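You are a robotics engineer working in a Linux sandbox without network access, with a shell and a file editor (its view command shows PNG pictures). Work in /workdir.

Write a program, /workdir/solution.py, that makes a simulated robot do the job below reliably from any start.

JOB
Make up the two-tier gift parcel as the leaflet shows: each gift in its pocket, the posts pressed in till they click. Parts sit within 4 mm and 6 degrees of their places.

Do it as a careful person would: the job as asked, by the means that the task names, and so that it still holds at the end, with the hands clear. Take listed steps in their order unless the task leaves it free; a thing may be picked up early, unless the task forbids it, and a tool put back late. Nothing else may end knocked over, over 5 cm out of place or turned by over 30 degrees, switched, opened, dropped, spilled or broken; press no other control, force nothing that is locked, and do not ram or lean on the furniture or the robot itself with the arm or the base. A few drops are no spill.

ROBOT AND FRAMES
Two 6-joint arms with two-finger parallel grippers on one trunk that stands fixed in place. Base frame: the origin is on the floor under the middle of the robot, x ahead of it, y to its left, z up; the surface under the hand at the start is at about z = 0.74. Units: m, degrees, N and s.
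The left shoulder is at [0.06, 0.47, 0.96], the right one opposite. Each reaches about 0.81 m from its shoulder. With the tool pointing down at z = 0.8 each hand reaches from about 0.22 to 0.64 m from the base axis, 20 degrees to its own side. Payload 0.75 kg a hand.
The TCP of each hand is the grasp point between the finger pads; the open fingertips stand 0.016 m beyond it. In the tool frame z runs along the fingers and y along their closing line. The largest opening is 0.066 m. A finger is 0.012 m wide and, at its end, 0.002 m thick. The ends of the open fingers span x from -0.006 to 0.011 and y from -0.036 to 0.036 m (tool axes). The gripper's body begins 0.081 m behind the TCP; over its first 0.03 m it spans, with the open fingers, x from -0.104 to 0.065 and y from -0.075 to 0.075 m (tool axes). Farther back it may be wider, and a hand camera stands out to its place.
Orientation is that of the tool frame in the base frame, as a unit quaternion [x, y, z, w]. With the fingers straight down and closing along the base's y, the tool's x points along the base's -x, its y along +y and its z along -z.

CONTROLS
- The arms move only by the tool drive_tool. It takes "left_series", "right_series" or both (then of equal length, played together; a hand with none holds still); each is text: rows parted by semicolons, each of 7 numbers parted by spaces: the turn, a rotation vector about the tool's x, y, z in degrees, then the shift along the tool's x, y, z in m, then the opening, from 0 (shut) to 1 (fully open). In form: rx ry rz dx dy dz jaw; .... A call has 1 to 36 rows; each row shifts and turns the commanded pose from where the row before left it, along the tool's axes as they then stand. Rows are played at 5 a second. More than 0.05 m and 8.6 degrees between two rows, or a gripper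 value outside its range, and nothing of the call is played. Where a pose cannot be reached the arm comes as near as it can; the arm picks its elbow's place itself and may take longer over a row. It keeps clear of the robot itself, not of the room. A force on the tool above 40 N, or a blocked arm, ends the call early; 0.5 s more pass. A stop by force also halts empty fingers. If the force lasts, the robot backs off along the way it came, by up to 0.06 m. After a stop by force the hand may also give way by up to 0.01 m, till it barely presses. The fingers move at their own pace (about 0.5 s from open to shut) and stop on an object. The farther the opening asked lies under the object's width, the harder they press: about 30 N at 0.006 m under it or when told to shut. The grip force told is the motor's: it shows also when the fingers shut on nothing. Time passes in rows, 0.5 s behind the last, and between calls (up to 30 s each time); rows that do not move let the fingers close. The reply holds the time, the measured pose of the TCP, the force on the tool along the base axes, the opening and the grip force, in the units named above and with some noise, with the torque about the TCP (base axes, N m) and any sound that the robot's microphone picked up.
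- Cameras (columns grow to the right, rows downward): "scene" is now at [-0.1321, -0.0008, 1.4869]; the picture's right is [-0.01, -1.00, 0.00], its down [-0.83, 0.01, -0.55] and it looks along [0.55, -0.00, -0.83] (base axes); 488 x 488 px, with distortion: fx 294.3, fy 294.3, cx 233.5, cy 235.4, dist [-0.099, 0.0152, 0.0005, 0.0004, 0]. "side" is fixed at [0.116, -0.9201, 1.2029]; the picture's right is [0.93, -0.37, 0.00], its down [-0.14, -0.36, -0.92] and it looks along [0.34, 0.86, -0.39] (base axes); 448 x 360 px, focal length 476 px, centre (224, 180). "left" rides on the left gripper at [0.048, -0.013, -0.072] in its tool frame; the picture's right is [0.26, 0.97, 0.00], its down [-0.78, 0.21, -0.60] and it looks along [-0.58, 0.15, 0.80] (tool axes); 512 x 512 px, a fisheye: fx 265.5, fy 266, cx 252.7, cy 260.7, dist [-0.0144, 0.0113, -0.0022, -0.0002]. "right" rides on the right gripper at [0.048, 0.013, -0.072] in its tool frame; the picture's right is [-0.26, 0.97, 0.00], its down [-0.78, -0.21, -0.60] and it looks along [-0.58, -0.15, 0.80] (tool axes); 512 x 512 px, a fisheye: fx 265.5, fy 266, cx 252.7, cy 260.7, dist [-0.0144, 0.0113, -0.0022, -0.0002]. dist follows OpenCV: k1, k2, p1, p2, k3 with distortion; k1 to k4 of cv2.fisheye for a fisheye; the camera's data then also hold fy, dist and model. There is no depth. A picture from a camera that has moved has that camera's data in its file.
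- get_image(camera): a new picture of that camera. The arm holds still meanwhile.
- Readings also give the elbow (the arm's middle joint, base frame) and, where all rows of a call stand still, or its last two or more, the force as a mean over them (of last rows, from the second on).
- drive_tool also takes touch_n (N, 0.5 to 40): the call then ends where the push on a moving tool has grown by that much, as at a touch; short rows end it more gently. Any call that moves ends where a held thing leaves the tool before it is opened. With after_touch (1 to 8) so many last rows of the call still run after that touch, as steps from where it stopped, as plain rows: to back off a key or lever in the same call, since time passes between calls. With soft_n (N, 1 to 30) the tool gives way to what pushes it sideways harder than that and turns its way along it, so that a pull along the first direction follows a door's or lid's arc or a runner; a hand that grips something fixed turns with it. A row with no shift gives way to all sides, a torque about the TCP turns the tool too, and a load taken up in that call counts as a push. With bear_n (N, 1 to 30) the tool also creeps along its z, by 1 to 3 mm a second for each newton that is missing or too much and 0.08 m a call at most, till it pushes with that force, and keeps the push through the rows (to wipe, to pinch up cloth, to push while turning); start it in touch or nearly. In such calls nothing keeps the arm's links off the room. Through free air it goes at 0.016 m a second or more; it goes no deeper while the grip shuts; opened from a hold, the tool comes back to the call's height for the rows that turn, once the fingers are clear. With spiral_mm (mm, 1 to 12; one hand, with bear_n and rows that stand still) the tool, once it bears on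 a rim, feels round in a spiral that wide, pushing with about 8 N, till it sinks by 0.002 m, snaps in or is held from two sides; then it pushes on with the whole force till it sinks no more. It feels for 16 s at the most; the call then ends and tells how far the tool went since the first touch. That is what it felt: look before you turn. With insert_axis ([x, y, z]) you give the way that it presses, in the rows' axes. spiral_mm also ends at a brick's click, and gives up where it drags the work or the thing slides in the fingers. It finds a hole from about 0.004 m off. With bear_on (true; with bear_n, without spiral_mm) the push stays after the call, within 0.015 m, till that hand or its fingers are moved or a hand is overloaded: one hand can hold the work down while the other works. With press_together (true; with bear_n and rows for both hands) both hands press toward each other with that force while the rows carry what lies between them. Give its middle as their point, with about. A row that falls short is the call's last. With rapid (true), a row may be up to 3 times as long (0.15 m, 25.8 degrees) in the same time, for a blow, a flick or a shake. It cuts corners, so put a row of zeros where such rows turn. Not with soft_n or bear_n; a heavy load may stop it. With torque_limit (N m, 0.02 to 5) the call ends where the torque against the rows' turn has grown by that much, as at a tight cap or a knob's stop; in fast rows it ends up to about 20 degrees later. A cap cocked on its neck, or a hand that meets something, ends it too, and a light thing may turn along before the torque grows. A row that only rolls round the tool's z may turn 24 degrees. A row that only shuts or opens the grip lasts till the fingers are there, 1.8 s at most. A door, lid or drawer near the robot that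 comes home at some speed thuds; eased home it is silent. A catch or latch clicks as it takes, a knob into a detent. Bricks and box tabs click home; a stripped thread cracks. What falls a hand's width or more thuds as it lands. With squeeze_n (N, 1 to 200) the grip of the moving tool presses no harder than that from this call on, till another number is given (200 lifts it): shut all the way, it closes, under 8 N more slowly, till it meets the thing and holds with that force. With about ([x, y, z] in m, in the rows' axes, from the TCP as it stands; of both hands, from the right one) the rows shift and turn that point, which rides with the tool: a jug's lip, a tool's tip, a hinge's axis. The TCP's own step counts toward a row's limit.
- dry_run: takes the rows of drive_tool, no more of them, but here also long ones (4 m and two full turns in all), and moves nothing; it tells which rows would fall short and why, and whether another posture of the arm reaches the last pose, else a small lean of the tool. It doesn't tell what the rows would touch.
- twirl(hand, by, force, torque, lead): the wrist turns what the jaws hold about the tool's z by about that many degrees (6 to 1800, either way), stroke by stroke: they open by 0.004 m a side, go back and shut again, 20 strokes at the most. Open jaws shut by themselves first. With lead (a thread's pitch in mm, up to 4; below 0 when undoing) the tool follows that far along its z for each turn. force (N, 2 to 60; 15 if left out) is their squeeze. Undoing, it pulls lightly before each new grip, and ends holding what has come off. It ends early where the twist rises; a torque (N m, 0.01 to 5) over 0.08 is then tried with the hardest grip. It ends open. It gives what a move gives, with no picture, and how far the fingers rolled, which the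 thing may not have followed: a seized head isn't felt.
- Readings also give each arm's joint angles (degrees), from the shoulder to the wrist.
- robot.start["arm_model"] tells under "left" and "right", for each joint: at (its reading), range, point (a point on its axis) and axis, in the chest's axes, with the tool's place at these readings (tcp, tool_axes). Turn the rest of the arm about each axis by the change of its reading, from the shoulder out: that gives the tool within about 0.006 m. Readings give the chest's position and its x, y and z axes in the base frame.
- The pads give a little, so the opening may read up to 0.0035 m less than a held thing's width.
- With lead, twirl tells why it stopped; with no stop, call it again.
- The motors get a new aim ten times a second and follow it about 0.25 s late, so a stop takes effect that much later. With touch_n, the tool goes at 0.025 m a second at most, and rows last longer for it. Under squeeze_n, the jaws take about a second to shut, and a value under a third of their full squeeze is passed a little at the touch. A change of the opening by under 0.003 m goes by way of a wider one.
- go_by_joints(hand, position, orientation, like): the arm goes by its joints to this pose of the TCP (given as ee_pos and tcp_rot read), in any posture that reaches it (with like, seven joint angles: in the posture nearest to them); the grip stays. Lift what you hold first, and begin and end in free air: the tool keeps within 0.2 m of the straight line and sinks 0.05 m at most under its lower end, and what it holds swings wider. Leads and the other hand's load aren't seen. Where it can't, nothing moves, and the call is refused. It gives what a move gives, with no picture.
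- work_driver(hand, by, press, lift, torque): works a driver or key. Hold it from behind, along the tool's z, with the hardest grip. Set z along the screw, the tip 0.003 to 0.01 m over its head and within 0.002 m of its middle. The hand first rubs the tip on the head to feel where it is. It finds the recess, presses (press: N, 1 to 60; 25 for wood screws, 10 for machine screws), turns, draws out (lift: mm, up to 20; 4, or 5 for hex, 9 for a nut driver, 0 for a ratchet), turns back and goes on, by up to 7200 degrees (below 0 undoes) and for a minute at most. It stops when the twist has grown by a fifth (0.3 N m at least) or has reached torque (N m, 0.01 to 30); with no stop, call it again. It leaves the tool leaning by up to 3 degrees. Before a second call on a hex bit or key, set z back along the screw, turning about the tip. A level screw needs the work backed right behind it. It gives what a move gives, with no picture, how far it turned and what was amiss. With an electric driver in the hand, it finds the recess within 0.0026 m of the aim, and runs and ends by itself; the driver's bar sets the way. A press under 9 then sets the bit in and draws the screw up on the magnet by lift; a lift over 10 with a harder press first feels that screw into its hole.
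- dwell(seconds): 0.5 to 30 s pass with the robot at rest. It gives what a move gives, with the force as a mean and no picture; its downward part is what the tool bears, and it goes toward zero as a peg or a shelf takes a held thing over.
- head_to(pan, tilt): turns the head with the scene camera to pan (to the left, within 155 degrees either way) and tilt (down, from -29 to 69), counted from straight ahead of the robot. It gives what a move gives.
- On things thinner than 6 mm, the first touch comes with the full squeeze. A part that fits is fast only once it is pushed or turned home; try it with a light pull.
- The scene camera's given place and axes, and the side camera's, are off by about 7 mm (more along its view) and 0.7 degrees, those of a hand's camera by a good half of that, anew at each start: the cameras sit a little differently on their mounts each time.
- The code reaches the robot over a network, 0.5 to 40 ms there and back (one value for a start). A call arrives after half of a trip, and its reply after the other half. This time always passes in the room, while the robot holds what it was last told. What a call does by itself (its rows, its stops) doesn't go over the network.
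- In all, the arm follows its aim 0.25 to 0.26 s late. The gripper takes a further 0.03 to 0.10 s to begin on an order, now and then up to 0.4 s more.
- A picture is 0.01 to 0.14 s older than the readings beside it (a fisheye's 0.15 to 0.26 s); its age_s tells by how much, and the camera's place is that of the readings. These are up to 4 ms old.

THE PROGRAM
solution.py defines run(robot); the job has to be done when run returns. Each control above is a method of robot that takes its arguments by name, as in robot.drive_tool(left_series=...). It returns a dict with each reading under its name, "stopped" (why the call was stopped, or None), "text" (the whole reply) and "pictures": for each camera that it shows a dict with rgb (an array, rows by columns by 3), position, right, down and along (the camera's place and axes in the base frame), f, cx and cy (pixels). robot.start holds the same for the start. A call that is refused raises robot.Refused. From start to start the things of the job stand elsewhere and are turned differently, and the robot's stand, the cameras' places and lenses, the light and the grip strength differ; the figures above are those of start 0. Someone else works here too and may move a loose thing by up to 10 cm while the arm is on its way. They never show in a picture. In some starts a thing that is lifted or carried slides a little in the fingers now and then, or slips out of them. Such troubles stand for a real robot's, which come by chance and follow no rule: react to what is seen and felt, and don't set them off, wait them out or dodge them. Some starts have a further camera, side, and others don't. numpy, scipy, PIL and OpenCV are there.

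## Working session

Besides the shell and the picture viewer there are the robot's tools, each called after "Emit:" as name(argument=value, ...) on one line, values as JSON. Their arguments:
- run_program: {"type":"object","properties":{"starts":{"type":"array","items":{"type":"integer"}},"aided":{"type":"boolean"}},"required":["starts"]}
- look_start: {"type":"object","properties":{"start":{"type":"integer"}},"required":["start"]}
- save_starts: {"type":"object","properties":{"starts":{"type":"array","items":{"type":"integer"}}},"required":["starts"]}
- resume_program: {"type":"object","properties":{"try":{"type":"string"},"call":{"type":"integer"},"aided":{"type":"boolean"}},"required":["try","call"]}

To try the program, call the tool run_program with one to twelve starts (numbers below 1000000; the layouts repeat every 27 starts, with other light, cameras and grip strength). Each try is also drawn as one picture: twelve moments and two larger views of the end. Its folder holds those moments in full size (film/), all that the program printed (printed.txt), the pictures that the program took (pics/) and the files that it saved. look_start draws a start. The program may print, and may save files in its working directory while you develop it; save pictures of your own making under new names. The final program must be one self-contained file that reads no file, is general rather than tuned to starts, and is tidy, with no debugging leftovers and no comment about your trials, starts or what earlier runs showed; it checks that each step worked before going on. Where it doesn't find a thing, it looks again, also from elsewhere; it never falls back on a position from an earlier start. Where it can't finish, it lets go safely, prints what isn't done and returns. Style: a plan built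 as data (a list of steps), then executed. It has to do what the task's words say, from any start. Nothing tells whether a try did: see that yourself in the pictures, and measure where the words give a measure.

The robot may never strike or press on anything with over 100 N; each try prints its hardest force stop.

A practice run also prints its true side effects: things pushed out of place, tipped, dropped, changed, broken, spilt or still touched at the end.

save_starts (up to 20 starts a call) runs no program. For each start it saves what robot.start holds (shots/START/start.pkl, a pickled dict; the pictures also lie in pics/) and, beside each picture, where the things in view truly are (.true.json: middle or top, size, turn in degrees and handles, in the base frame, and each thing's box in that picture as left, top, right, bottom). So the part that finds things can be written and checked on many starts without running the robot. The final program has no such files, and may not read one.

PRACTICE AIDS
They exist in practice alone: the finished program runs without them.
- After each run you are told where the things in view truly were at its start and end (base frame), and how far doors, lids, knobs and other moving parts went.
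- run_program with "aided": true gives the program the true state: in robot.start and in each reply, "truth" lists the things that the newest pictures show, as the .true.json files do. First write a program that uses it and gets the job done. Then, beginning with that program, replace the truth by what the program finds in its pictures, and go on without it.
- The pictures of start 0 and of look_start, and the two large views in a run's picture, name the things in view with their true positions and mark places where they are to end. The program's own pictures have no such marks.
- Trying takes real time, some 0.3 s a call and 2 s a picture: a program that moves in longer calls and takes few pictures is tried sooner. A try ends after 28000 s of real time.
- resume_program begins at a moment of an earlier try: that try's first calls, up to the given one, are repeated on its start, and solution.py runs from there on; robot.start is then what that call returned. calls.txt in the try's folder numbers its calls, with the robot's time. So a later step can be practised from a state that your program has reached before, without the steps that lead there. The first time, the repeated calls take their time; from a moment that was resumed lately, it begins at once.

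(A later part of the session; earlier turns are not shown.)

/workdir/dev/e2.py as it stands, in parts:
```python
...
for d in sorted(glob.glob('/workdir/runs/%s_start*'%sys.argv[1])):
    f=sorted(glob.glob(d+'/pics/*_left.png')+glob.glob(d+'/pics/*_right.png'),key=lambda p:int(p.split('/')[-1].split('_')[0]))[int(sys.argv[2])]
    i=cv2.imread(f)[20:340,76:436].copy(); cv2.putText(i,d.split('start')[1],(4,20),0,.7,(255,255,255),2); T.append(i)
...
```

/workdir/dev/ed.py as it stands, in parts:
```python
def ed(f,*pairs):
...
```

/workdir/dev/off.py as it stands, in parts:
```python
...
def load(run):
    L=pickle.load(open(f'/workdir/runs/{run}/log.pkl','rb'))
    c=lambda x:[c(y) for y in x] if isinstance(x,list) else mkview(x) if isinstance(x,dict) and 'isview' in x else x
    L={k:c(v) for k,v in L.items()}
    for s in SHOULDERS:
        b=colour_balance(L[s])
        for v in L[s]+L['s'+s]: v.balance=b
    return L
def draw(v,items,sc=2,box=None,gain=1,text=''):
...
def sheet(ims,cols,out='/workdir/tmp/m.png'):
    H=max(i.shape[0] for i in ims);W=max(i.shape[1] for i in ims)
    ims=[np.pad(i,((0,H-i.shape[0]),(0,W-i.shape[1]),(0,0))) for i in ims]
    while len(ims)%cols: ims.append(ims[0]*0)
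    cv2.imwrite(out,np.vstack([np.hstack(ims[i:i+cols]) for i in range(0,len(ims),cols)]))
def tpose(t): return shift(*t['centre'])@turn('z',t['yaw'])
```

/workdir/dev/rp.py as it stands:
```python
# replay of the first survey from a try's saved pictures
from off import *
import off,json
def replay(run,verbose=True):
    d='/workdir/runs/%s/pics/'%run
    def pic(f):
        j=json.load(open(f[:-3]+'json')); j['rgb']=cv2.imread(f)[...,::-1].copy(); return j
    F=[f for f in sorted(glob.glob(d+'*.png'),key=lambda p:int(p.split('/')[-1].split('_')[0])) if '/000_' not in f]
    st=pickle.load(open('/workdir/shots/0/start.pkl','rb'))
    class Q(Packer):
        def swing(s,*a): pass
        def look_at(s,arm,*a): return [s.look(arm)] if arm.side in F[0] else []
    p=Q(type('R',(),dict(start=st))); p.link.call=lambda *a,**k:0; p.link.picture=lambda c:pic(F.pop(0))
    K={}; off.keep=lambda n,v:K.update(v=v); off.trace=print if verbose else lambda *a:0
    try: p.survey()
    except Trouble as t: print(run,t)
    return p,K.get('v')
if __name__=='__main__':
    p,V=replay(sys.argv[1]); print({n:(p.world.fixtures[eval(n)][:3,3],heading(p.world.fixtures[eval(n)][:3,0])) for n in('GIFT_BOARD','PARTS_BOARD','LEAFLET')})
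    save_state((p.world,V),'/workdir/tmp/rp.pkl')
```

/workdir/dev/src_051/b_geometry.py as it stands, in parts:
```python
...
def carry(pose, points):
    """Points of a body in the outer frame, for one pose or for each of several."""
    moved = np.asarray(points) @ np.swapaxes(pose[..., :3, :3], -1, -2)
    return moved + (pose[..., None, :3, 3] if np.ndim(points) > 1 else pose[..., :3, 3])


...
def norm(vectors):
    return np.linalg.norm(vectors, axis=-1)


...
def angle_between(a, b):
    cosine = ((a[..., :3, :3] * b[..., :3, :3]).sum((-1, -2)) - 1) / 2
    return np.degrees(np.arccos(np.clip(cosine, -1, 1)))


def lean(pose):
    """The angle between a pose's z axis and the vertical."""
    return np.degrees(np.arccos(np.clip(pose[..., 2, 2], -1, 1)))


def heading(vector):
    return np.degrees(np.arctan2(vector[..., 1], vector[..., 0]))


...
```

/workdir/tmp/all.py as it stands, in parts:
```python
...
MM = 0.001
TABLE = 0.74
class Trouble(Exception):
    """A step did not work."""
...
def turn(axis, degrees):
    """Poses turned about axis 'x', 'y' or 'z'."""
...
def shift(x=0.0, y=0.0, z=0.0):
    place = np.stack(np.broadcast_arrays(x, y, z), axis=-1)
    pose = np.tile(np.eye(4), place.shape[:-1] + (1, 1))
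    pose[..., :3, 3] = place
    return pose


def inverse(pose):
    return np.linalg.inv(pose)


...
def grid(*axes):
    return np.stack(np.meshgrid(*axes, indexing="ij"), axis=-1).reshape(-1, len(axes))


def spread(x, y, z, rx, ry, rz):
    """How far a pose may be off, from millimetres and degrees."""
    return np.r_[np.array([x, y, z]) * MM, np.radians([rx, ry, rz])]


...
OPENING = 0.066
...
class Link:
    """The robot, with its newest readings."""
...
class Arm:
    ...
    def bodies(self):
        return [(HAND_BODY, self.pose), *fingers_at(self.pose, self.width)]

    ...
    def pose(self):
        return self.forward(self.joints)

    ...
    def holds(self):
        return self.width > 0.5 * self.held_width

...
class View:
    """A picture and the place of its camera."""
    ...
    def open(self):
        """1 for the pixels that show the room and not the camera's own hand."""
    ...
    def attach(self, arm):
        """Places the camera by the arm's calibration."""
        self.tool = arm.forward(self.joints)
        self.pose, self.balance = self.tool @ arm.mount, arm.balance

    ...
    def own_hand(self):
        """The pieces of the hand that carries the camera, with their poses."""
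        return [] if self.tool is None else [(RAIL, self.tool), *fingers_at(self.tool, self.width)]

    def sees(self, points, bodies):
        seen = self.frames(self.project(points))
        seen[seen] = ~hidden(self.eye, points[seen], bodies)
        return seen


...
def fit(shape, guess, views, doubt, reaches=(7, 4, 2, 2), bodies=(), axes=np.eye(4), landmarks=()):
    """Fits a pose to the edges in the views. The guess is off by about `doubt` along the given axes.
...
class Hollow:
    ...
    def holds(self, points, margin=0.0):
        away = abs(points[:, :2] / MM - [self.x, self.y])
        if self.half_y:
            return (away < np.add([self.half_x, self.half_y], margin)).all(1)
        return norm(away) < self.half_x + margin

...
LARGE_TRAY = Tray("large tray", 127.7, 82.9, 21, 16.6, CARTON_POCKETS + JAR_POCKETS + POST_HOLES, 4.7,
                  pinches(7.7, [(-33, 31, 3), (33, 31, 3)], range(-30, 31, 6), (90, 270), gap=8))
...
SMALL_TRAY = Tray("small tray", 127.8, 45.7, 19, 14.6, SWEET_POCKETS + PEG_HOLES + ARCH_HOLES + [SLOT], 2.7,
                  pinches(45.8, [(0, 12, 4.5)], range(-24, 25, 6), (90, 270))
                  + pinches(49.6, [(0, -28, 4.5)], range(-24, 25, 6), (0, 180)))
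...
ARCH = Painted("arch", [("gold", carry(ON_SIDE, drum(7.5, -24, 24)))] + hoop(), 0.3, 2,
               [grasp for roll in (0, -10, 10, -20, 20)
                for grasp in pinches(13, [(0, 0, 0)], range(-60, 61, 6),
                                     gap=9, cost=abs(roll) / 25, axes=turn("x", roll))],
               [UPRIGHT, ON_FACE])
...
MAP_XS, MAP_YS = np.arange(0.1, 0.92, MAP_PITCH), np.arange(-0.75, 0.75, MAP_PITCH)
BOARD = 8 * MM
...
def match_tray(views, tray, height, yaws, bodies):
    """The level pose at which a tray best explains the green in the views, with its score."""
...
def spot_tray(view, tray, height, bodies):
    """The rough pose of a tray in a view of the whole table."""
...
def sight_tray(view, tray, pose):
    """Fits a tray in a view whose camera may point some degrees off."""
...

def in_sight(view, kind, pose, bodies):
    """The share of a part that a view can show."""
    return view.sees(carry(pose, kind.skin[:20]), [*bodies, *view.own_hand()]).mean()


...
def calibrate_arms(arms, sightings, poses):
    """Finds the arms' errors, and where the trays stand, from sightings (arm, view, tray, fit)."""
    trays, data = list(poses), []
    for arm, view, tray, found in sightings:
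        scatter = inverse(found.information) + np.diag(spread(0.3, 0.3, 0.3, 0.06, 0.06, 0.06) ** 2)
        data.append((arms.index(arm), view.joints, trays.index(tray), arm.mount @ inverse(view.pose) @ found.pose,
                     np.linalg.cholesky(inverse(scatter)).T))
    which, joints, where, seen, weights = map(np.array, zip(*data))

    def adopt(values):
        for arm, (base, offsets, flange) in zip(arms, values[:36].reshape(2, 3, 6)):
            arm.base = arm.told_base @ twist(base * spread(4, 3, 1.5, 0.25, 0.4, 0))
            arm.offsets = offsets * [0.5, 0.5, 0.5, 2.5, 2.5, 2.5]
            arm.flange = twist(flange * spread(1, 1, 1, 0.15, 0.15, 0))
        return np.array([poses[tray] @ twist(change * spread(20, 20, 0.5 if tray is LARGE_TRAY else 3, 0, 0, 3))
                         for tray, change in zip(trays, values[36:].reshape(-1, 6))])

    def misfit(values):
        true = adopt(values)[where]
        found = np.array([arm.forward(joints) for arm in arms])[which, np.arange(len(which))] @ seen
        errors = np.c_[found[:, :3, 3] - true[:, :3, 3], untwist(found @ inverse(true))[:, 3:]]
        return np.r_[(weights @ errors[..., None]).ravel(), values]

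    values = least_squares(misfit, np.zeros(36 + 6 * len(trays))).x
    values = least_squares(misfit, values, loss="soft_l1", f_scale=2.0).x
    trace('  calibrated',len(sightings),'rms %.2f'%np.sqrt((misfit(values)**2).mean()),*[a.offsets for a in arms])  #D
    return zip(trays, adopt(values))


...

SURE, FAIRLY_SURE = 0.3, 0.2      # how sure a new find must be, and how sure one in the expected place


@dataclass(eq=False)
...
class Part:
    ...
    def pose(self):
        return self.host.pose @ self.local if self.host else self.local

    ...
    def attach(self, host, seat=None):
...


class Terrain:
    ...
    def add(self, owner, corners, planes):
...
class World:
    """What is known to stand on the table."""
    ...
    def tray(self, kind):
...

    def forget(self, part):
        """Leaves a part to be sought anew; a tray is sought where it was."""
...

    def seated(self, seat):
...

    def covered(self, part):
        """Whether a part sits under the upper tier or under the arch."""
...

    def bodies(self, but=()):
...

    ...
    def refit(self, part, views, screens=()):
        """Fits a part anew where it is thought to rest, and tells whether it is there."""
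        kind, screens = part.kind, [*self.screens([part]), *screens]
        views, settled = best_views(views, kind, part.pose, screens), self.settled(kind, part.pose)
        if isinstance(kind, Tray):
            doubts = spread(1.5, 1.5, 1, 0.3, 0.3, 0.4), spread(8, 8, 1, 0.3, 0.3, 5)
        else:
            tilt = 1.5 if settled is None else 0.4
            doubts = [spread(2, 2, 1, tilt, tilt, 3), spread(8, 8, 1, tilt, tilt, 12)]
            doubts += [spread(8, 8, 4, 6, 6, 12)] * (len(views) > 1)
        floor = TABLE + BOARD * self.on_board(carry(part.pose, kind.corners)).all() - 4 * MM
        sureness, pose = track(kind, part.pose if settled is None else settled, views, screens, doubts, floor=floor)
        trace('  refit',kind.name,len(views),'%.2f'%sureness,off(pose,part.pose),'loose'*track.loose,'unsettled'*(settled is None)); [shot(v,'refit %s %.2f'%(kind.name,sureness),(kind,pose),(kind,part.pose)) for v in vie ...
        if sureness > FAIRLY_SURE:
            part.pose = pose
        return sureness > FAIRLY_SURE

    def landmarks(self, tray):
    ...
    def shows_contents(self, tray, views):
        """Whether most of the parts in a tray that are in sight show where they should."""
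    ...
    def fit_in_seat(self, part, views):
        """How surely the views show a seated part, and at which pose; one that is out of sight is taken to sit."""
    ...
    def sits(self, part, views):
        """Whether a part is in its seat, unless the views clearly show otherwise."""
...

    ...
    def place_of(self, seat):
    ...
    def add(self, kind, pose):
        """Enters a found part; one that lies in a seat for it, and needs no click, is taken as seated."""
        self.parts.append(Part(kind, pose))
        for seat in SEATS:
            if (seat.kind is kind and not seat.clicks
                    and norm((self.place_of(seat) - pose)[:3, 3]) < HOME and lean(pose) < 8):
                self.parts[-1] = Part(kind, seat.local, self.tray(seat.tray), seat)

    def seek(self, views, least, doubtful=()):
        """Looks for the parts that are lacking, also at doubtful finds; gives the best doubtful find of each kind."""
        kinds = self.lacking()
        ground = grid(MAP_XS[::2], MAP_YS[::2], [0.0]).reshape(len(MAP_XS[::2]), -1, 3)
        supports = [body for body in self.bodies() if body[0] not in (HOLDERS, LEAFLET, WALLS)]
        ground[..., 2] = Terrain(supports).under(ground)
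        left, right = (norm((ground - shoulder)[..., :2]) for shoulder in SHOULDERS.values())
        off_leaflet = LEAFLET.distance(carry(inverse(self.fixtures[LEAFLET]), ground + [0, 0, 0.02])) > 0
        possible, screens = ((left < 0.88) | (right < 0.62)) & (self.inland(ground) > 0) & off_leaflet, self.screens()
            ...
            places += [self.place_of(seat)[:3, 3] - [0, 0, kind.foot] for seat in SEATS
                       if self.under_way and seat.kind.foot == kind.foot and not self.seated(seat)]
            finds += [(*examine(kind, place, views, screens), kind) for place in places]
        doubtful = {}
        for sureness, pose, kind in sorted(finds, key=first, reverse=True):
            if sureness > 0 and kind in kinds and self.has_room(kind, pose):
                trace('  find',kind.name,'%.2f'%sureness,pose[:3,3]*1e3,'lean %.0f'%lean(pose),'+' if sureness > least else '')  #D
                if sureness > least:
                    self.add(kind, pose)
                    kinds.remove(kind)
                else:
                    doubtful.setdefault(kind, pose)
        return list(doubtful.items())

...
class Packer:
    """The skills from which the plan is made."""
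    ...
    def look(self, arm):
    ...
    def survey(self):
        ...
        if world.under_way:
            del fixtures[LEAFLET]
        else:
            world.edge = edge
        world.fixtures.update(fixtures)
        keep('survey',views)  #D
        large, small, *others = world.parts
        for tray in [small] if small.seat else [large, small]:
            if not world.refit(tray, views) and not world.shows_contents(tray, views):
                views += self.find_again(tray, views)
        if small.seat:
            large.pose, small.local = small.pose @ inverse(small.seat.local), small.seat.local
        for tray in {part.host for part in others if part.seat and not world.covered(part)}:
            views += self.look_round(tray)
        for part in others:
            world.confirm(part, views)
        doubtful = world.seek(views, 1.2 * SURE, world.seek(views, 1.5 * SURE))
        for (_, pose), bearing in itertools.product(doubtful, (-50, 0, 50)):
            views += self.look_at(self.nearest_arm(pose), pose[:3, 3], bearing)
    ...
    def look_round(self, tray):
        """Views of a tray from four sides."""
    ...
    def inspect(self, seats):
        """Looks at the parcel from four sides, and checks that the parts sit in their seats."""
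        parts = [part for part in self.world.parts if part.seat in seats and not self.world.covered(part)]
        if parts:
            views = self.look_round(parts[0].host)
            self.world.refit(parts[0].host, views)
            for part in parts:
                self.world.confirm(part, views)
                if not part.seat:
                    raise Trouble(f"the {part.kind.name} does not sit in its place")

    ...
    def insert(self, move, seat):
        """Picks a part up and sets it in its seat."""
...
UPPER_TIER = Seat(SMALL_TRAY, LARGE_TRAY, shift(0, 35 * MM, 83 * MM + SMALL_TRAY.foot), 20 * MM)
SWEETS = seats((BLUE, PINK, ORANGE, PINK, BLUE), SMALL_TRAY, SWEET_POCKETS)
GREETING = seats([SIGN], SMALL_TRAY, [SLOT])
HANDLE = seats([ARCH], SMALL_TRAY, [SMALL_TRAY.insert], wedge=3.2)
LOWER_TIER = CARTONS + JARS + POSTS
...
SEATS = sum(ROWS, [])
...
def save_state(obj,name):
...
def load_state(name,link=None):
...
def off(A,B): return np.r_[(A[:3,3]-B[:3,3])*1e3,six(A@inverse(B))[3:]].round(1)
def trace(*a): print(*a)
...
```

```bash
cd /workdir/dev; ls ../runs/052_start253/pics | grep png | tr '\n' ' ' | sed 's/_left.png/L/g; s/_right.png/R/g' | cut -c660-760; cat > /tmp/mo.py <<'E'
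import sys,glob,cv2,numpy as np
r=sys.argv[1]; ims=[]
for n in sys.argv[2:]:
    f=glob.glob('/workdir/runs/%s/pics/%03d_*.png'%(r,int(n)))[0]; im=cv2.resize(cv2.imread(f),(400,400),interpolation=cv2.INTER_AREA); cv2.putText(im,f.split('/')[-1][:-4],(3,16),0,.55,(255,255,255),2); ims.append(im)
while len(ims)%4: ims.append(ims[0]*0)
cv2.imwrite('/workdir/tmp/m.png',np.vstack([np.hstack(ims[i:i+4]) for i in range(0,len(ims),4)]))
E
python3 /tmp/mo.py 052_start253 $(ls ../runs/052_start253/pics | grep png | cut -c1-3 | awk '$1>760 && $1<815' | tail -9) 903 910 946
```

```text
L 762L 765R 773R 776L 778L 779R 798R 801R 803R 807L 809L 816L 818L 820L 822L 824L 826L 828L 830L 833R
```

View /workdir/tmp/m.png

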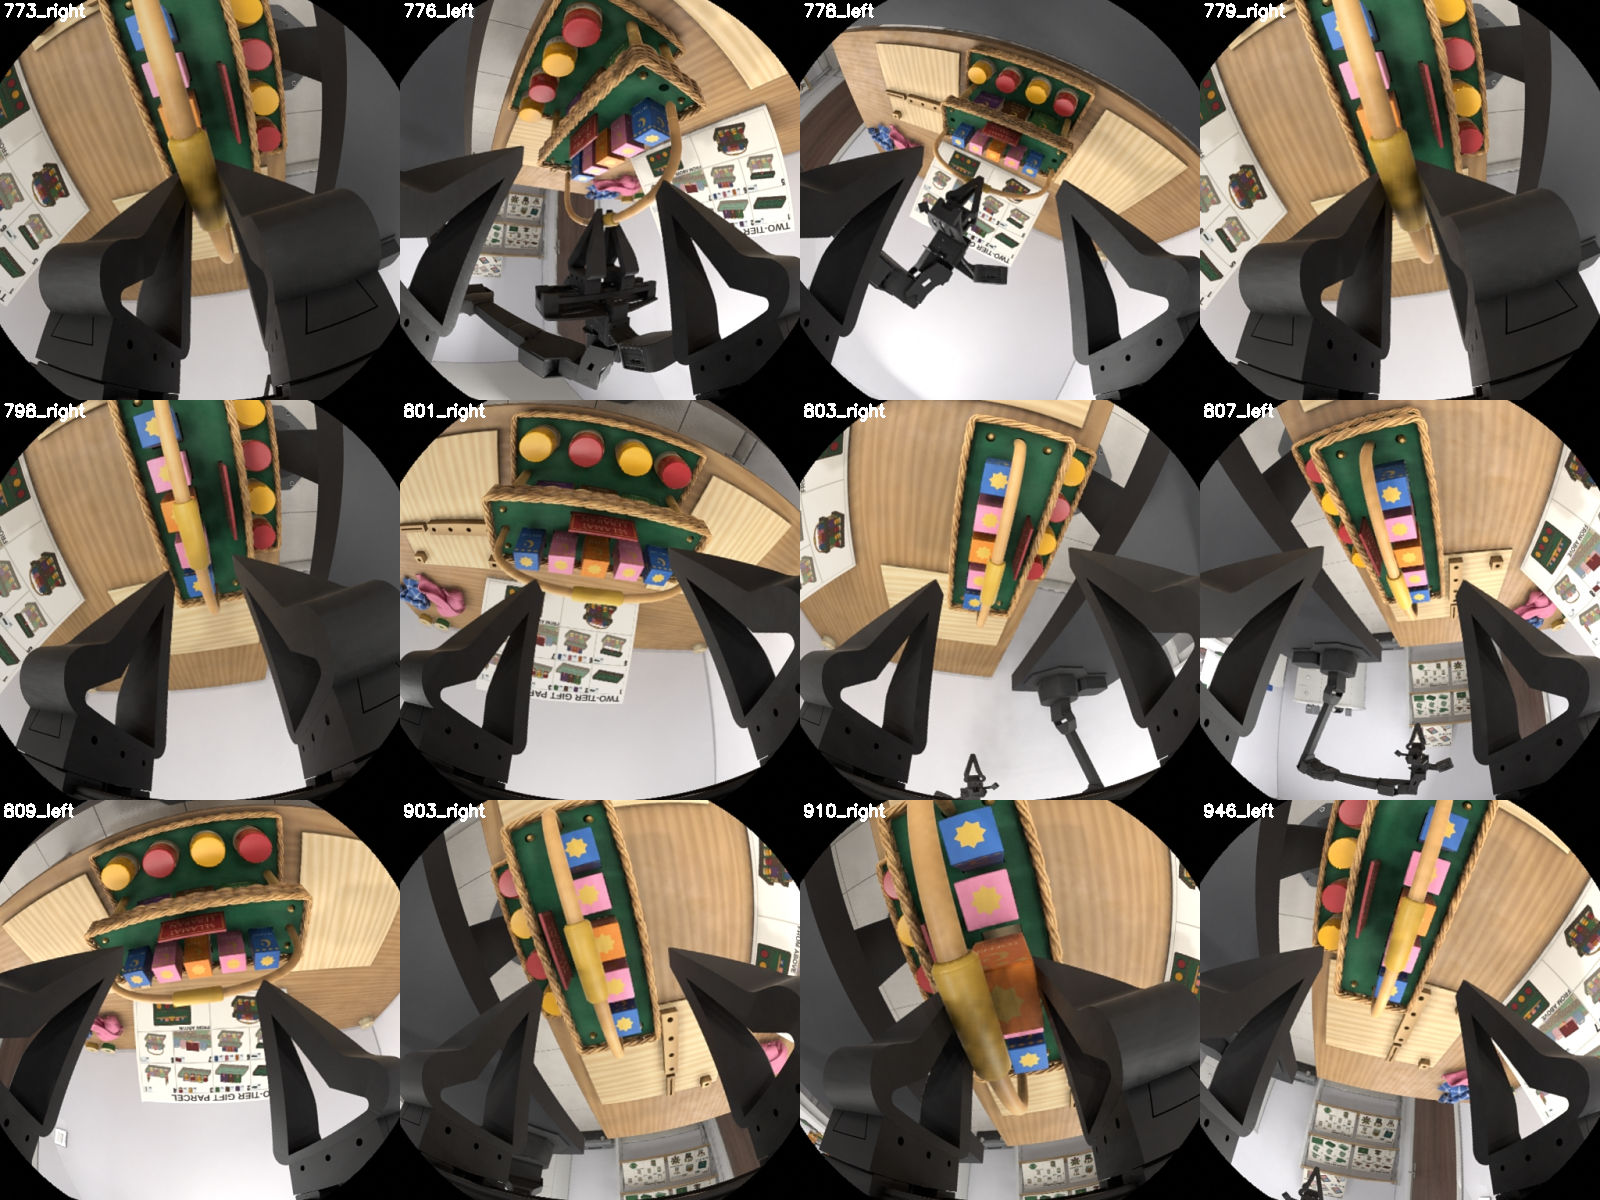

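```bash
cd /workdir/dev; cat > rv.py <<'E'
# rebuilds a finished parcel from a plain try's pictures
from rp import *
O=sys.modules['off']
def calibrated(run):
    f='/workdir/tmp/p_%s.pkl'%run; L=Link(type('R',(),dict(start=pickle.load(open('/workdir/shots/0/start.pkl','rb')))))
    if not os.path.exists(f):
        a,b=World.seek,World.lacking; World.seek=lambda *a:[]; World.lacking=lambda s:[]
        p,V=replay(run,False); p.__class__=Packer; save_state(p,f); World.seek,World.lacking=a,b
    O.trace=print; return load_state(f,L)
def view(p,run,n,w=OPENING):
    f=glob.glob('/workdir/runs/%s/pics/%03d_*.png'%(run,n))[0]; j=json.load(open(f[:-3]+'json')); j['rgb']=cv2.imread(f)[...,::-1].copy()
    v=View(j,None if 'scene' in f else p.arms['right' in f]); v.width=w; return v
def finished(p,x,y,yaw,upto=None):
    W=p.world; L=W.tray(LARGE_TRAY); L.pose=shift(x,y,TABLE+LARGE_TRAY.foot)@turn('z',yaw); W.parts=[L]
    for s in SEATS[:upto]: W.parts.append(Part(s.kind,s.local,W.tray(s.tray),s))
    return W
E
cat > /tmp/t8.py <<'E'
import sys; sys.path.insert(0,'/workdir/dev')
from rv import *
r='052_start253'; p=calibrated(r); print(p.world.parts[0].pose[:3,3]); d=p.world.parts[0].pose[:2,3]-(.436,.006); W=finished(p,*(d+(.331,.004)),-89.5); S=W.tray(SMALL_TRAY); A=W.parts[-1]; ims=[]
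for N in (801,803,807,809),(852,854,858,860),(983,985,988,990):
    V=[view(p,r,n) for n in N]; W.refit(S,V); W.refit(S,V); print(W.sits(A,V)); s,T=W.fit_in_seat(A,V)
    for q in W.parts[-7:-1]: W.sits(q,V)
    if N[0]!=852: ims+=[draw(v,[(ARCH,A.pose,(255,255,0)),(ARCH,T)],1.3,(100,20,400,320)) for v in V]
sheet(ims,4)
E
python3 /tmp/t8.py; grep -h "sits arch" ../runs/051*/out.txt ../runs/048*/out.txt | awk '$3>1' | sort -k4 | head -20
```

```text
[0.44 0.01 0.76]
  refit small tray 4 0.38 [-1.3  0.   0.3 -0.   0.   0.1]  unsettled
  refit small tray 4 0.41 [-0.2 -0.2  0.1  0.   0.   0.1]  unsettled
  sits arch 4 0.62 [ 4.3  0.  -0.2  0.4  1.7  0.5] 
False
  sits arch 4 0.62 [ 4.3  0.  -0.2  0.4  1.7  0.5] 
  sits blue sweet carton 3 0.71 [ 0.3 -0.  -0.1  0.   0.1  0.3] 
  sits pink sweet carton 3 0.82 [-0.   0.2 -0.4 -0.   0.  -0.2] 
  sits orange sweet carton 4 0.63 [ 1.1 -0.3  0.  -0.   0.  -0.1] 
  sits pink sweet carton 4 0.70 [ 2.4  0.1 -0.4  0.3  0.1  0. ] 
  sits blue sweet carton 4 0.61 [ 2.2 -0.6 -0.3  0.2  0.2 -0. ] 
  sits sign 4 0.65 [ 1.3  0.6 -0.5 -0.   0.2  0.5] 
  refit small tray 4 0.41 [ 0.2  0.1 -0.2 -0.   0.   0. ]  unsettled
  refit small tray 4 0.41 [ 0.  -0.1 -0.1 -0.   0.  -0. ]  unsettled
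  sits arch 4 0.66 [ 4.2  0.3 -0.1  0.1  1.8  0.5] 
False
  sits arch 4 0.66 [ 4.2  0.3 -0.1  0.1  1.8  0.5] 
  sits blue sweet carton 3 0.71 [ 1.1  0.  -0.1  0.  -0.1  0.4] 
  sits pink sweet carton 3 0.80 [ 0.3  0.2 -0.4 -0.  -0.1 -0. ] 
  sits orange sweet carton 3 0.58 [ 1.8 -0.5 -0.2  0.   0.2  0.1] 
  sits pink sweet carton 4 0.75 [ 2.2 -0.1 -0.1  0.3  0.1  0.2] 
  sits blue sweet carton 4 0.66 [ 2.  -0.9 -0.2  0.3  0.2 -0. ] 
  sits sign 4 0.67 [ 1.2  0.6 -0.3 -0.1  0.1  0.5] 
  refit small tray 4 0.55 [ 0.   0.1 -0.   0.1  0.   0. ]  unsettled
  refit small tray 4 0.55 [-0.  0. -0.  0.  0. -0.]  unsettled
  sits arch 4 0.64 [ 1.   0.7 -0.1  0.6 -0.1  0.4] 
True
  sits arch 4 0.64 [ 1.   0.7 -0.1  0.6 -0.1  0.4] 
  sits blue sweet carton 3 0.72 [ 1.3  0.2 -0.1 -0.1 -0.   0.7] 
  sits pink sweet carton 3 0.85 [ 0.4  0.5 -0.2 -0.2 -0.  -0. ] 
  sits orange sweet carton 3 0.67 [ 2.   1.3 -0.3 -0.1  0.1  0. ] 
  sits pink sweet carton 4 0.84 [ 2.1  0.2 -0.2  0.2  0.   0. ] 
  sits blue sweet carton 3 0.65 [ 1.7 -0.8 -0.3  0.3  0.3 -0.3] 
  sits sign 4 0.70 [ 1.2  0.8 -0.4 -0.   0.2  0.4] 
  sits arch 2 0.46 [ 0.3  0.1 -0.4 -0.1  0.5  0.8] 
  sits arch 2 0.47 [ 0.2 -0.3 -0.  -0.1 -0.   0. ] 
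  sits arch 2 0.49 [ 0.1 -0.  -0.1 -0.4  0.5  0.4] 
  sits arch 2 0.49 [-0.1  0.   0.  -0.1  0.5  0.5] 
  sits arch 2 0.51 [ 2.3 -0.1  0.2 -0.5  0.8  0.3] 
  sits arch 2 0.51 [0.  0.4 0.  0.3 0.5 0.5] 
  sits arch 2 0.52 [ 0.  -0.5  0.2  0.1  0.7  0.5] 
  sits arch 2 0.52 [1.9 0.2 0.8 0.2 1.  0.5] 
  sits arch 2 0.53 [ 0.6 -0.   0.4  0.5 -0.1  0.3] 
  sits arch 4 0.53 [-0.5  0.2  0.8  0.2  0.2  0.9] 
  sits arch 4 0.54 [-0.3  0.7  0.3  0.2 -0.   0.5] 
  sits arch 2 0.54 [1.5 0.9 0.6 0.  1.  0.6] 
  sits arch 2 0.55 [-0.  -0.6  0.  -0.2  0.4  0.5] 
  sits arch 3 0.56 [-0.9 -0.8  1.4  0.1  0.1  0.7] 
  sits arch 4 0.57 [ 0.8 -0.1  0.3  0.1  0.1  0.4] 
  sits arch 4 0.57 [ 1.  -0.3  0.5 -0.2  0.2  1. ] 
  sits arch 4 0.57 [-0.2 -1.  -1.3  0.1  0.7  0.4] 
  sits arch 2 0.58 [ 0.2  0.2 -0.2  0.2  0.3  0.2] 
  sits arch 2 0.58 [0.7 0.3 0.7 0.2 0.4 1. ] 
  sits arch 4 0.60 [ 0.2 -0.6 -0.2  0.   0.1  0.4] 
```

View /workdir/tmp/m.png

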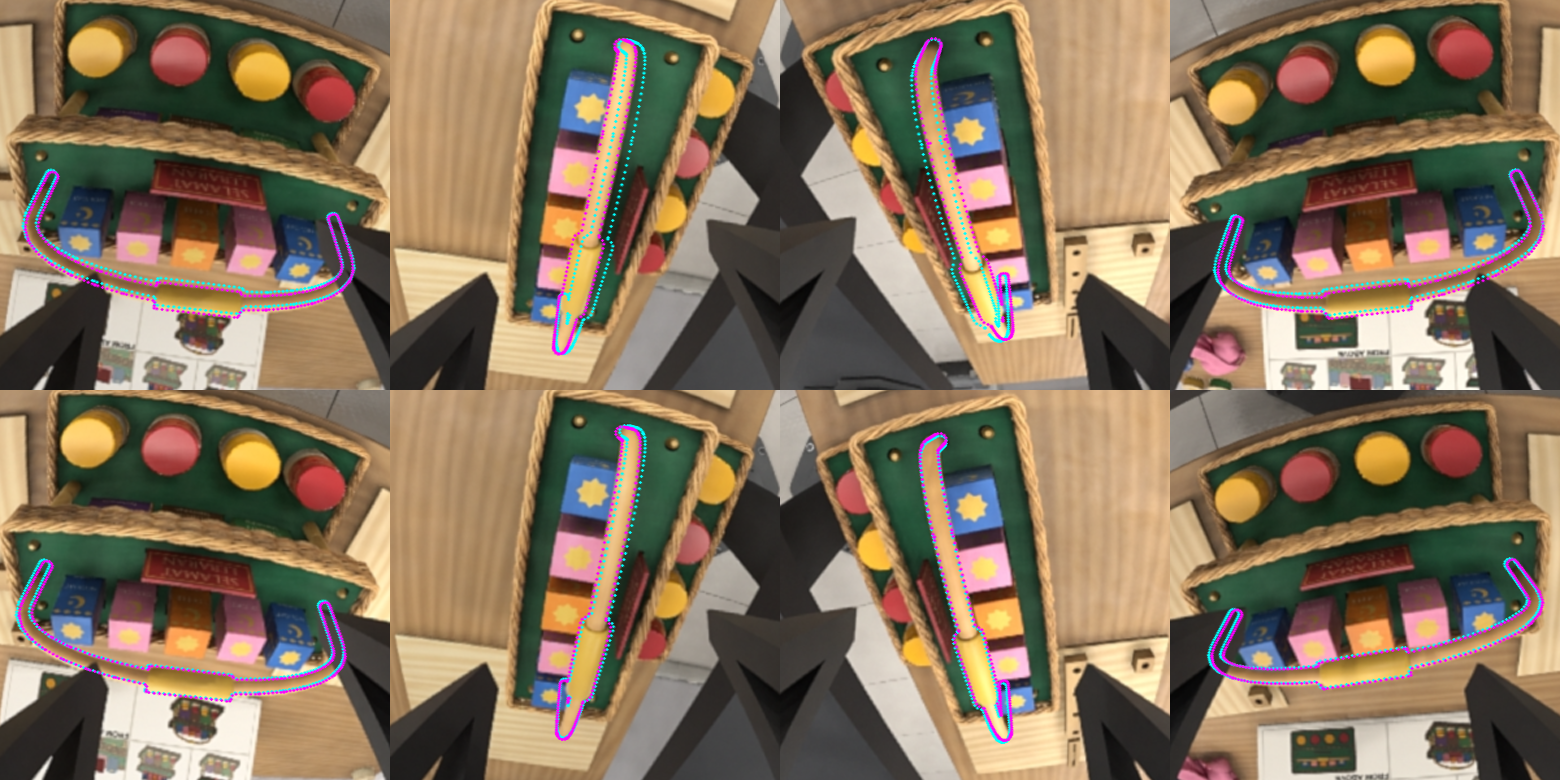

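```bash
cd /workdir/dev; cat > /tmp/t9.py <<'E'
import sys; sys.path.insert(0,'/workdir/dev')
from rv import *
r='052_start253'; p=calibrated(r); d=p.world.parts[0].pose[:2,3]-(.436,.006); W=finished(p,*(d+(.330,.004)),-89.5); W.under_way=True
S=W.tray(SMALL_TRAY); W.parts.remove(S); W.parts.insert(1,S)
N=[int(f.split('/')[-1][:3]) for f in sorted(glob.glob('/workdir/runs/%s/pics/*.png'%r))]; N=[n for n in N if n>800]
class Q(Packer):
    def look_at(s,arm,*a): return [view(s,r,N.pop(0))]
p.__class__=Q
for f in (lambda:p.inspect(HANDLE)),p.survey,(lambda:p.inspect(SWEETS+GREETING)):
    print('--',N[0])
    try: f()
    except Trouble as t: print(t)
E
python3 /tmp/t9.py; sed -n '795,812p' ../runs/052_start253/calls.txt | cut -c1-200
```

```text
-- 801
  refit small tray 4 0.36 [-0.8 -0.   0.2  0.   0.   0.2]  unsettled
  sits arch 4 0.61 [ 4.6 -0.   0.   0.4  1.8  0.5] 
  sits arch 4 0.61 [ 4.6 -0.   0.   0.4  1.8  0.5] 
  refit arch 4 0.62 [ 0.1 -0.1 -0.1  0.1  0.3  0. ]  unsettled
the arch does not sit in its place
-- 816
  refit small tray 2 0.39 [ 0.2  2.4  0.9  0.1 -0.  -0. ]  unsettled
  sits blue sweet carton 3 0.72 [ 1.1 -2.  -1.   0.2  0.2  0. ] 
  sits pink sweet carton 4 0.84 [ 0.5 -1.9 -0.9  0.2 -0.1  0.4] 
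  sits orange sweet carton 3 0.39 [ 0.1 -1.2 -0.4  0.4  0.1 -0.2] 
  sits pink sweet carton 4 0.78 [ 2.4 -2.3 -0.6  0.4  0.3  0.4] 
  sits blue sweet carton 6 0.67 [ 2.6 -3.1 -0.6  0.3  0.1 -0.5] 
  sits sign 6 0.70 [ 1.4 -1.4 -0.9 -0.2  0.3  0.2] 
  refit arch 5 0.61 [ 0.2  0.6 -0.2 -0.3  0.2  0. ]  unsettled
-- 852
  refit small tray 4 0.40 [ 0.6 -0.4  0.7 -0.  -0.   0.1]  unsettled
  sits blue sweet carton 3 0.76 [ 0.7 -1.8 -1.3  0.2  0.1  0. ] 
  sits pink sweet carton 3 0.85 [-0.2 -1.7 -1.3  0.2 -0.   0.4] 
  sits orange sweet carton 2 0.32 [-1.  -0.8 -0.4  0.3 -0.1 -0.2] 
  sits pink sweet carton 3 0.83 [ 1.7 -1.9 -1.1  0.5  0.4  0.3] 
  sits blue sweet carton 4 0.67 [ 1.6 -2.5 -1.1  0.4  0.2  0.3] 
  sits sign 4 0.70 [ 0.9 -1.2 -1.5  0.   0.3  0.4] 
795 1388.2 s drive_tool
796 1388.3 s get_image
797 1393.3 s drive_tool
798 1393.3 s get_image
799 1401.0 s drive_tool
800 1408.5 s drive_tool
801 1408.6 s get_image
802 1413.6 s drive_tool
803 1413.6 s get_image
804 1415.5 s drive_tool
805 1418.9 s drive_tool
806 1419.8 s drive_tool
807 1423.1 s drive_tool
808 1425.7 s drive_tool
809 1430.0 s drive_tool
810 1430.1 s get_image
811 1435.5 s drive_tool
812 1435.5 s get_image
```

```bash
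cd /workdir/dev; cat ed.py; cat > e1.py <<'E'
from ed import ed
ed('h_','''SURE, FAIRLY_SURE = 0.3, 0.2      # how sure a new find must be, and how sure one in the expected place
''','''SURE, FAIRLY_SURE = 0.3, 0.2      # how sure a new find must be, and how sure one in the expected place
VERY_SURE = 0.45                  # how sure the find of an empty tray must be, whose edges all show well
''',
'''        """Whether a part sits under the upper tier or under the arch."""…self.seated(*HANDLE)
''','''        """Whether a part sits under the small tray or under the arch, be that well seated or not."""
        return any(other.kind is cover.kind and norm((other.pose - self.place_of(cover))[:3, 3]) < 0.03
                   for cover, below in ((UPPER_TIER, LOWER_TIER), (*HANDLE, SWEETS + GREETING)) if part.seat in below
                   for other in self.parts)
''',
'''    def refit(self, part, views, screens=()):…*screens]
''','''    def refit(self, part, views, least=FAIRLY_SURE):
        """Fits a part anew where it is thought to rest; gives how sure that is, or 0 if it is not sure enough."""
        kind, screens = part.kind, self.screens([part])
''',
'''        if sureness > FAIRLY_SURE:
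            part.pose = pose
        return sureness > FAIRLY_SURE
''','''        if sureness <= least:
            return 0.0
        part.pose = pose
        return sureness
''',
'''    def sits(self, part, views):…            self.forget(part)

    def lacking''','''    def lies_in(self, seat, pose):
        """Whether a part at the pose is near enough to its place in the seat."""
        kind, place = seat.kind, self.place_of(seat)
        mark, slack = (np.zeros(3), 3.8 * MM) if seat.wedge else (kind.middle, 5.5 * MM)
        angle = angle_between(pose @ kind.symmetries, place).min() if kind.turns else lean(pose)
        return norm(carry(pose, mark) - carry(place, mark)) < slack and angle < 8

    def sits(self, part, views):
        """Whether a part is in its seat, unless the views clearly show otherwise."""
        sureness, pose = self.fit_in_seat(part, views)
        return sureness > 0.7 * FAIRLY_SURE and self.lies_in(part.seat, pose)

    def assign_seat(self, part):
        """Takes a part as seated if it is found lying in a seat for it that needs no click."""
        for seat in SEATS:
            if seat.kind is part.kind and not seat.clicks and self.lies_in(seat, part.pose):
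                part.local, part.host, part.seat = seat.local, self.tray(seat.tray), seat

    def confirm(self, part, views):
        """Checks on a known part, which may have left its seat or its place altogether."""
        if self.covered(part) or (part.seat and self.sits(part, views)):
            return
        if part.seat:
            part.local, part.host, part.seat = self.fit_in_seat(part, views)[1], None, None
        if self.refit(part, views):
            self.assign_seat(part)
        else:
            self.forget(part)

    def lacking''',
'''    def add(self, kind, pose):…    def seek''','''    def seek''',
'''                    self.add(kind, pose)
''','''                    self.parts.append(Part(kind, pose))
                    self.assign_seat(self.parts[-1])
''')
ed('g_','''def in_sight(view''','''def sight_both_ways(views, tray, pose):
    """A tray's rough pose turned the right way round, and its good fits in views from near."""
    ways = [(way, [sight_tray(view, tray, way) for view in views]) for way in (pose, pose @ turn("z", 180))]
    trace('  ways',*[np.round([100*f.quality for f in w[1]]) for w in ways])  #D
    pose, fits = max(ways, key=lambda way: sum(found.quality for found in way[1]))
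    fits = [found for found in fits if found.quality > 0.5]
    if 2 * len(fits) < len(views):
        raise Trouble(f"the {tray.name} is not seen well")
    return pose, fits


def in_sight(view''',
'''from sightings (arm, view, tray, fit)."""''','''from sightings (arm, tray, fit in one view)."""''',
'''    for arm, view, tray, found in sightings:
''','''    for arm, tray, found in sightings:
        view, = found.views
''')
ed('j_','''                    found = sight_tray(views[-1]…tray, found))
''','''                poses[tray], fits = sight_both_ways(views[-count:], tray, poses[tray])
                sightings += [(arm, tray, found) for found in fits]
''',
'''        for arm, view, _, _ in sightings:…in sightings]
''','''        for arm, _, found in sightings:
            found.views[0].attach(arm)
        return [found.views[0] for _, _, found in sightings]
''',
'''            if not world.refit(tray, views) and not world.shows_contents(tray, views):
                views += self.find_again(tray, views)
''','''            if any(part.host is tray for part in others) or not world.refit(tray, views, VERY_SURE):
                views += self.find_again(tray, views)
''',
'''        for tray in {part.host…look_round(tray)
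''','',
'''    def look_round(self, tray):…    def inspect''','''    def look_round(self, pose):
        """Views of a place from four sides."""
        return [view for arm, side in itertools.product(self.arms[::-1], (-45, 45))
                for view in self.look_at(arm, pose[:3, 3], side)]

    def find_again(self, tray, views):
        """Fits a tray from near: where it stood, else where the views suggest that it has gone. Gives the new views."""
        world, closer = self.world, self.look_round(tray.pose)
        sureness = world.refit(tray, closer) or SURE * world.shows_contents(tray, closer)
        if sureness < VERY_SURE:
            others = [body for body in world.bodies([tray, tray.host]) if isinstance(body[0], Tray)]
            stood, yaws = tray.pose, heading(tray.pose[:3, 0]) + np.arange(-60, 61, 3)
            suggested = match_tray(views, tray.kind, stood[2, 3], yaws, others)[1]
            if norm((suggested - stood)[:3, 3]) > 0.05:
                closer += self.look_round(suggested)
            tray.pose = suggested
            if not world.refit(tray, closer, max(1.4 * sureness, FAIRLY_SURE)):
                tray.pose = stood
                if not sureness:
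                    raise Trouble(f"the {tray.kind.name} is not found")
        return closer

    def inspect''',
'self.look_round(parts[0].host)','self.look_round(parts[0].host.pose)')
E
python3 e1.py; python3 rp.py 052_start244 | head -8 | cut -c1-200; python3 /tmp/t9.py | cut -c1-120; cat src/b_geometry.py | grep -A6 "def angle_between"
```

```text
def ed(f,*pairs):
    p='/workdir/dev/src/'+f if '/' not in f else f
    import glob; p=glob.glob(p+'*')[0]; s=open(p).read()
    for a,b in zip(pairs[::2],pairs[1::2]):
        if '…' in a:
            x,y=a.split('…'); assert s.count(x)==1,(s.count(x),x); i=s.index(x); j=s.index(y,i+len(x))+len(y) if y else len(s); s=s[:i]+b+s[j:]
        else:
            assert s.count(a)==1,(s.count(a),a); s=s.replace(a,b)
    open(p,'w').write(s)
  ways [18. 27. 26. 25.] [25. 14. 29. 32.]
052_start244 the small tray is not seen well
-- 801
  refit small tray 4 0.36 [-0.8 -0.   0.2  0.   0.   0.2]  unsettled
  sits arch 4 0.61 [ 4.6 -0.   0.   0.4  1.8  0.5] 
  sits arch 4 0.61 [ 4.6 -0.   0.   0.4  1.8  0.5] 
  refit arch 4 0.62 [ 0.1 -0.1 -0.1  0.1  0.3  0. ]  unsettled
the arch does not sit in its place
-- 816
  refit small tray 4 0.50 [ 0.1 -0.  -0.1 -0.  -0.   0.1]  unsettled
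  refit arch 5 0.61 [ 0.2  0.6 -0.2 -0.4  0.1  0. ]  unsettled
-- 852
def angle_between(a, b):
    cosine = ((a[..., :3, :3] * b[..., :3, :3]).sum((-1, -2)) - 1) / 2
    return np.degrees(np.arccos(np.clip(cosine, -1, 1)))


def lean(pose):
    """The angle between a pose's z axis and the vertical."""Traceback (most recent call last):
  File "/workdir/dev/rp.py", line 19, in <module>
    p,V=replay(sys.argv[1]); print({n:(p.world.fixtures[eval(n)][:3,3],heading(p.world.fixtures[eval(n)][:3,0])) for n in('GIFT_BOARD','PARTS_BOARD','LEAFLET')})
                                       ~~~~~~~~~~~~~~~~^^^^^^^^^
KeyError: <off.Solid object at 0x7f62e002f230>
```

```bash
cd /workdir/dev; cat > /tmp/t10.py <<'E'
import sys; sys.path.insert(0,'/workdir/dev')
from rv import *
r='052_start244'; p=Packer(type('R',(),dict(start=pickle.load(open('/workdir/shots/0/start.pkl','rb')))))
v=view(p,r,7); L=spot_tray(v,LARGE_TRAY,TABLE+LARGE_TRAY.foot,[]); h=TABLE+BOARD+SMALL_TRAY.foot
sh=lambda T:(T[:3,3]*1e3,heading(T[:3,0]).round(1))
sc,M=match_tray([v],SMALL_TRAY,h,range(0,360,4),[(LARGE_TRAY,L)]); print(sh(L),sc,sh(M))
for f in 0,180:
    F=fit(SMALL_TRAY,M@turn('z',f),[v],spread(8,8,5,.7,.7,4),(3,2,2)); print(f,F.matched,F.expected,sh(F.pose))
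S=spot_tray(v,SMALL_TRAY,h,[(LARGE_TRAY,L)]); ims=[]
for f in 0,180:
  for n in 9,12,15,17:
    w=view(p,r,n); T=S@turn('z',f); F=sight_tray(w,SMALL_TRAY,T); print(f,n,F.quality,off.off(F.pose,T)); ims.append(draw(w,[(SMALL_TRAY,T,(255,255,0)),(SMALL_TRAY,F.pose)],1.1,(70,20,430,320)))
sheet(ims,4)
E
python3 /tmp/t10.py
```

```text
(array([435.13, -89.52, 761.  ]), np.float64(88.7)) 0.5482555441430741 (array([406., -81., 767.]), np.float64(88.0))
0 103 235 (array([409.42, -88.24, 769.81]), np.float64(88.2))
180 63 230 (array([416.46, -87.94, 769.88]), np.float64(-92.1))
0 9 0.17721518987341772 [ 6.9 16.5  1.3 -8.  -3.5 -3.5]
0 12 0.27350427350427353 [ 34.6 -62.7  11.9  -7.1  -5.2  -3.9]
0 15 0.26490066225165565 [-24.4  -0.9  25.1   1.3  -1.1  -0.5]
0 17 0.25 [-18.2   3.6  20.    2.6 -14.7   1.2]
180 9 0.2549019607843137 [ 38.4 -14.7  32.   -0.5 -12.1  -2.1]
180 12 0.14227642276422764 [ 35.2 -32.4 -12.7  -3.2  -7.1  -2.8]
180 15 0.29042904290429045 [ 17.3  -1.9  33.5  -0.6 -13.7  -2.4]
180 17 0.3197278911564626 [ -3.9  18.2  15.4   1.8 -10.1  -0.1]
```

View /workdir/tmp/m.png

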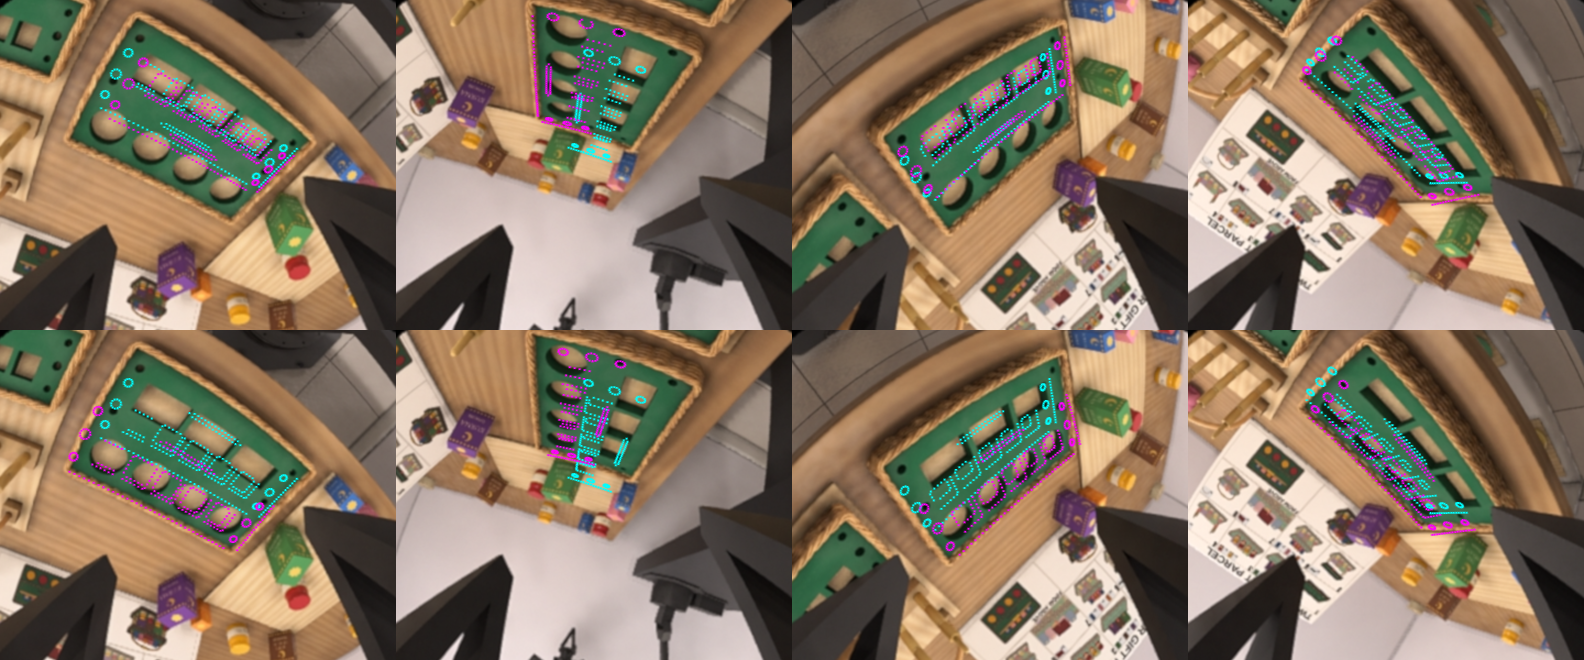

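```bash
cd /workdir/dev; cat > e1.py <<'E'
from ed import ed
ed('g_','''def match_tray(views, tray, height, yaws, bodies):…for view in views])
''','''def match_tray(views, tray, height, yaws, others):
    """The level pose at which a tray best explains the green that other trays do not, with its score."""
    points = grid(MAP_XS, MAP_YS, [height])
    seen = np.array([view.sees(points, view.own_hand()) for view in views])
    for other, pose in others:
        seen &= ~other.insert.holds(carry(inverse(pose), points), 7)
''',
'def spot_tray(view, tray, height, bodies):','def spot_tray(view, tray, height, others):',
'range(0, 360, 4), bodies)','range(0, 360, 4), others)')
ed('j_','''        if not world.refit(part, [self.look(arm)]):
''','''        if not world.refit(part, [self.look(arm)], VERY_SURE if isinstance(part.kind, Tray) else FAIRLY_SURE):
''')
E
python3 e1.py; cat > /tmp/t11.py <<'E'
import sys; sys.path.insert(0,'/workdir/dev'); sys.path.insert(0,'/workdir/tmp')
from rv import *
import truth
F=sorted(f for f in glob.glob('/workdir/runs/*/pics/00[1-9]_scene.png') if f.split('/')[3][:3] in('042','047','049','051','052'))[int(sys.argv[1])::2]
for f in F:
    r=f.split('/')[3]; v=view(None,r,int(f.split('/')[-1][:3])); T=truth.load(int(r.split('start')[1])%27); others=[]; out=[]
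    for k,h,w in (LARGE_TRAY,TABLE,'large'),(SMALL_TRAY,TABLE+BOARD,'small rattan'):
        S=[]; m=O.match_tray; O.match_tray=lambda *a:(S.append(m(*a)),S[-1])[1]; P=spot_tray(v,k,h+k.foot,others); O.match_tray=m; others.append((k,P)); t=tpose([t for t in T if w in t['name']][0])
        out+=['%.2f %3.0f %3.0f |'%(S[0][0],norm((P-t)[:2,3])*1e3,angle_between(P,t))]
    print(r,*out,flush=True)
E
python3 /tmp/t11.py 0 > /tmp/a0 & python3 /tmp/t11.py 1 > /tmp/a1; wait; cat /tmp/a0 /tmp/a1 > /tmp/a; wc -l /tmp/a; for k in 2 6; do sort -k$k -n /tmp/a | head -3; echo; done; for k in 3 4 7 8; do sort -k$k -n /tmp/a | tail -2; echo; done
```

```text
60 /tmp/a
047_start147 0.65   7   0 | 0.53   9   1 |
049_start171 0.67  10   0 | 0.56  11   0 |
052_start251 0.67   9   1 | 0.53  10   1 |

051_start231 0.69   8   0 | 0.52   9   0 |
047_start147 0.65   7   0 | 0.53   9   1 |
052_start251 0.67   9   1 | 0.53  10   1 |

047_start145 0.75  21   0 | 0.64  21   0 |
042_start130 0.70  22   1 | 0.60  20   1 |

052_start251 0.67   9   1 | 0.53  10   1 |
052_start269 0.72  11   1 | 0.59   8   0 |

042_start127 0.71  14   1 | 0.56  21   1 |
047_start145 0.75  21   0 | 0.64  21   0 |

052_start261 0.75  17   0 | 0.61  17   1 |
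047_start161 0.77  17   1 | 0.65  18   2 |
```

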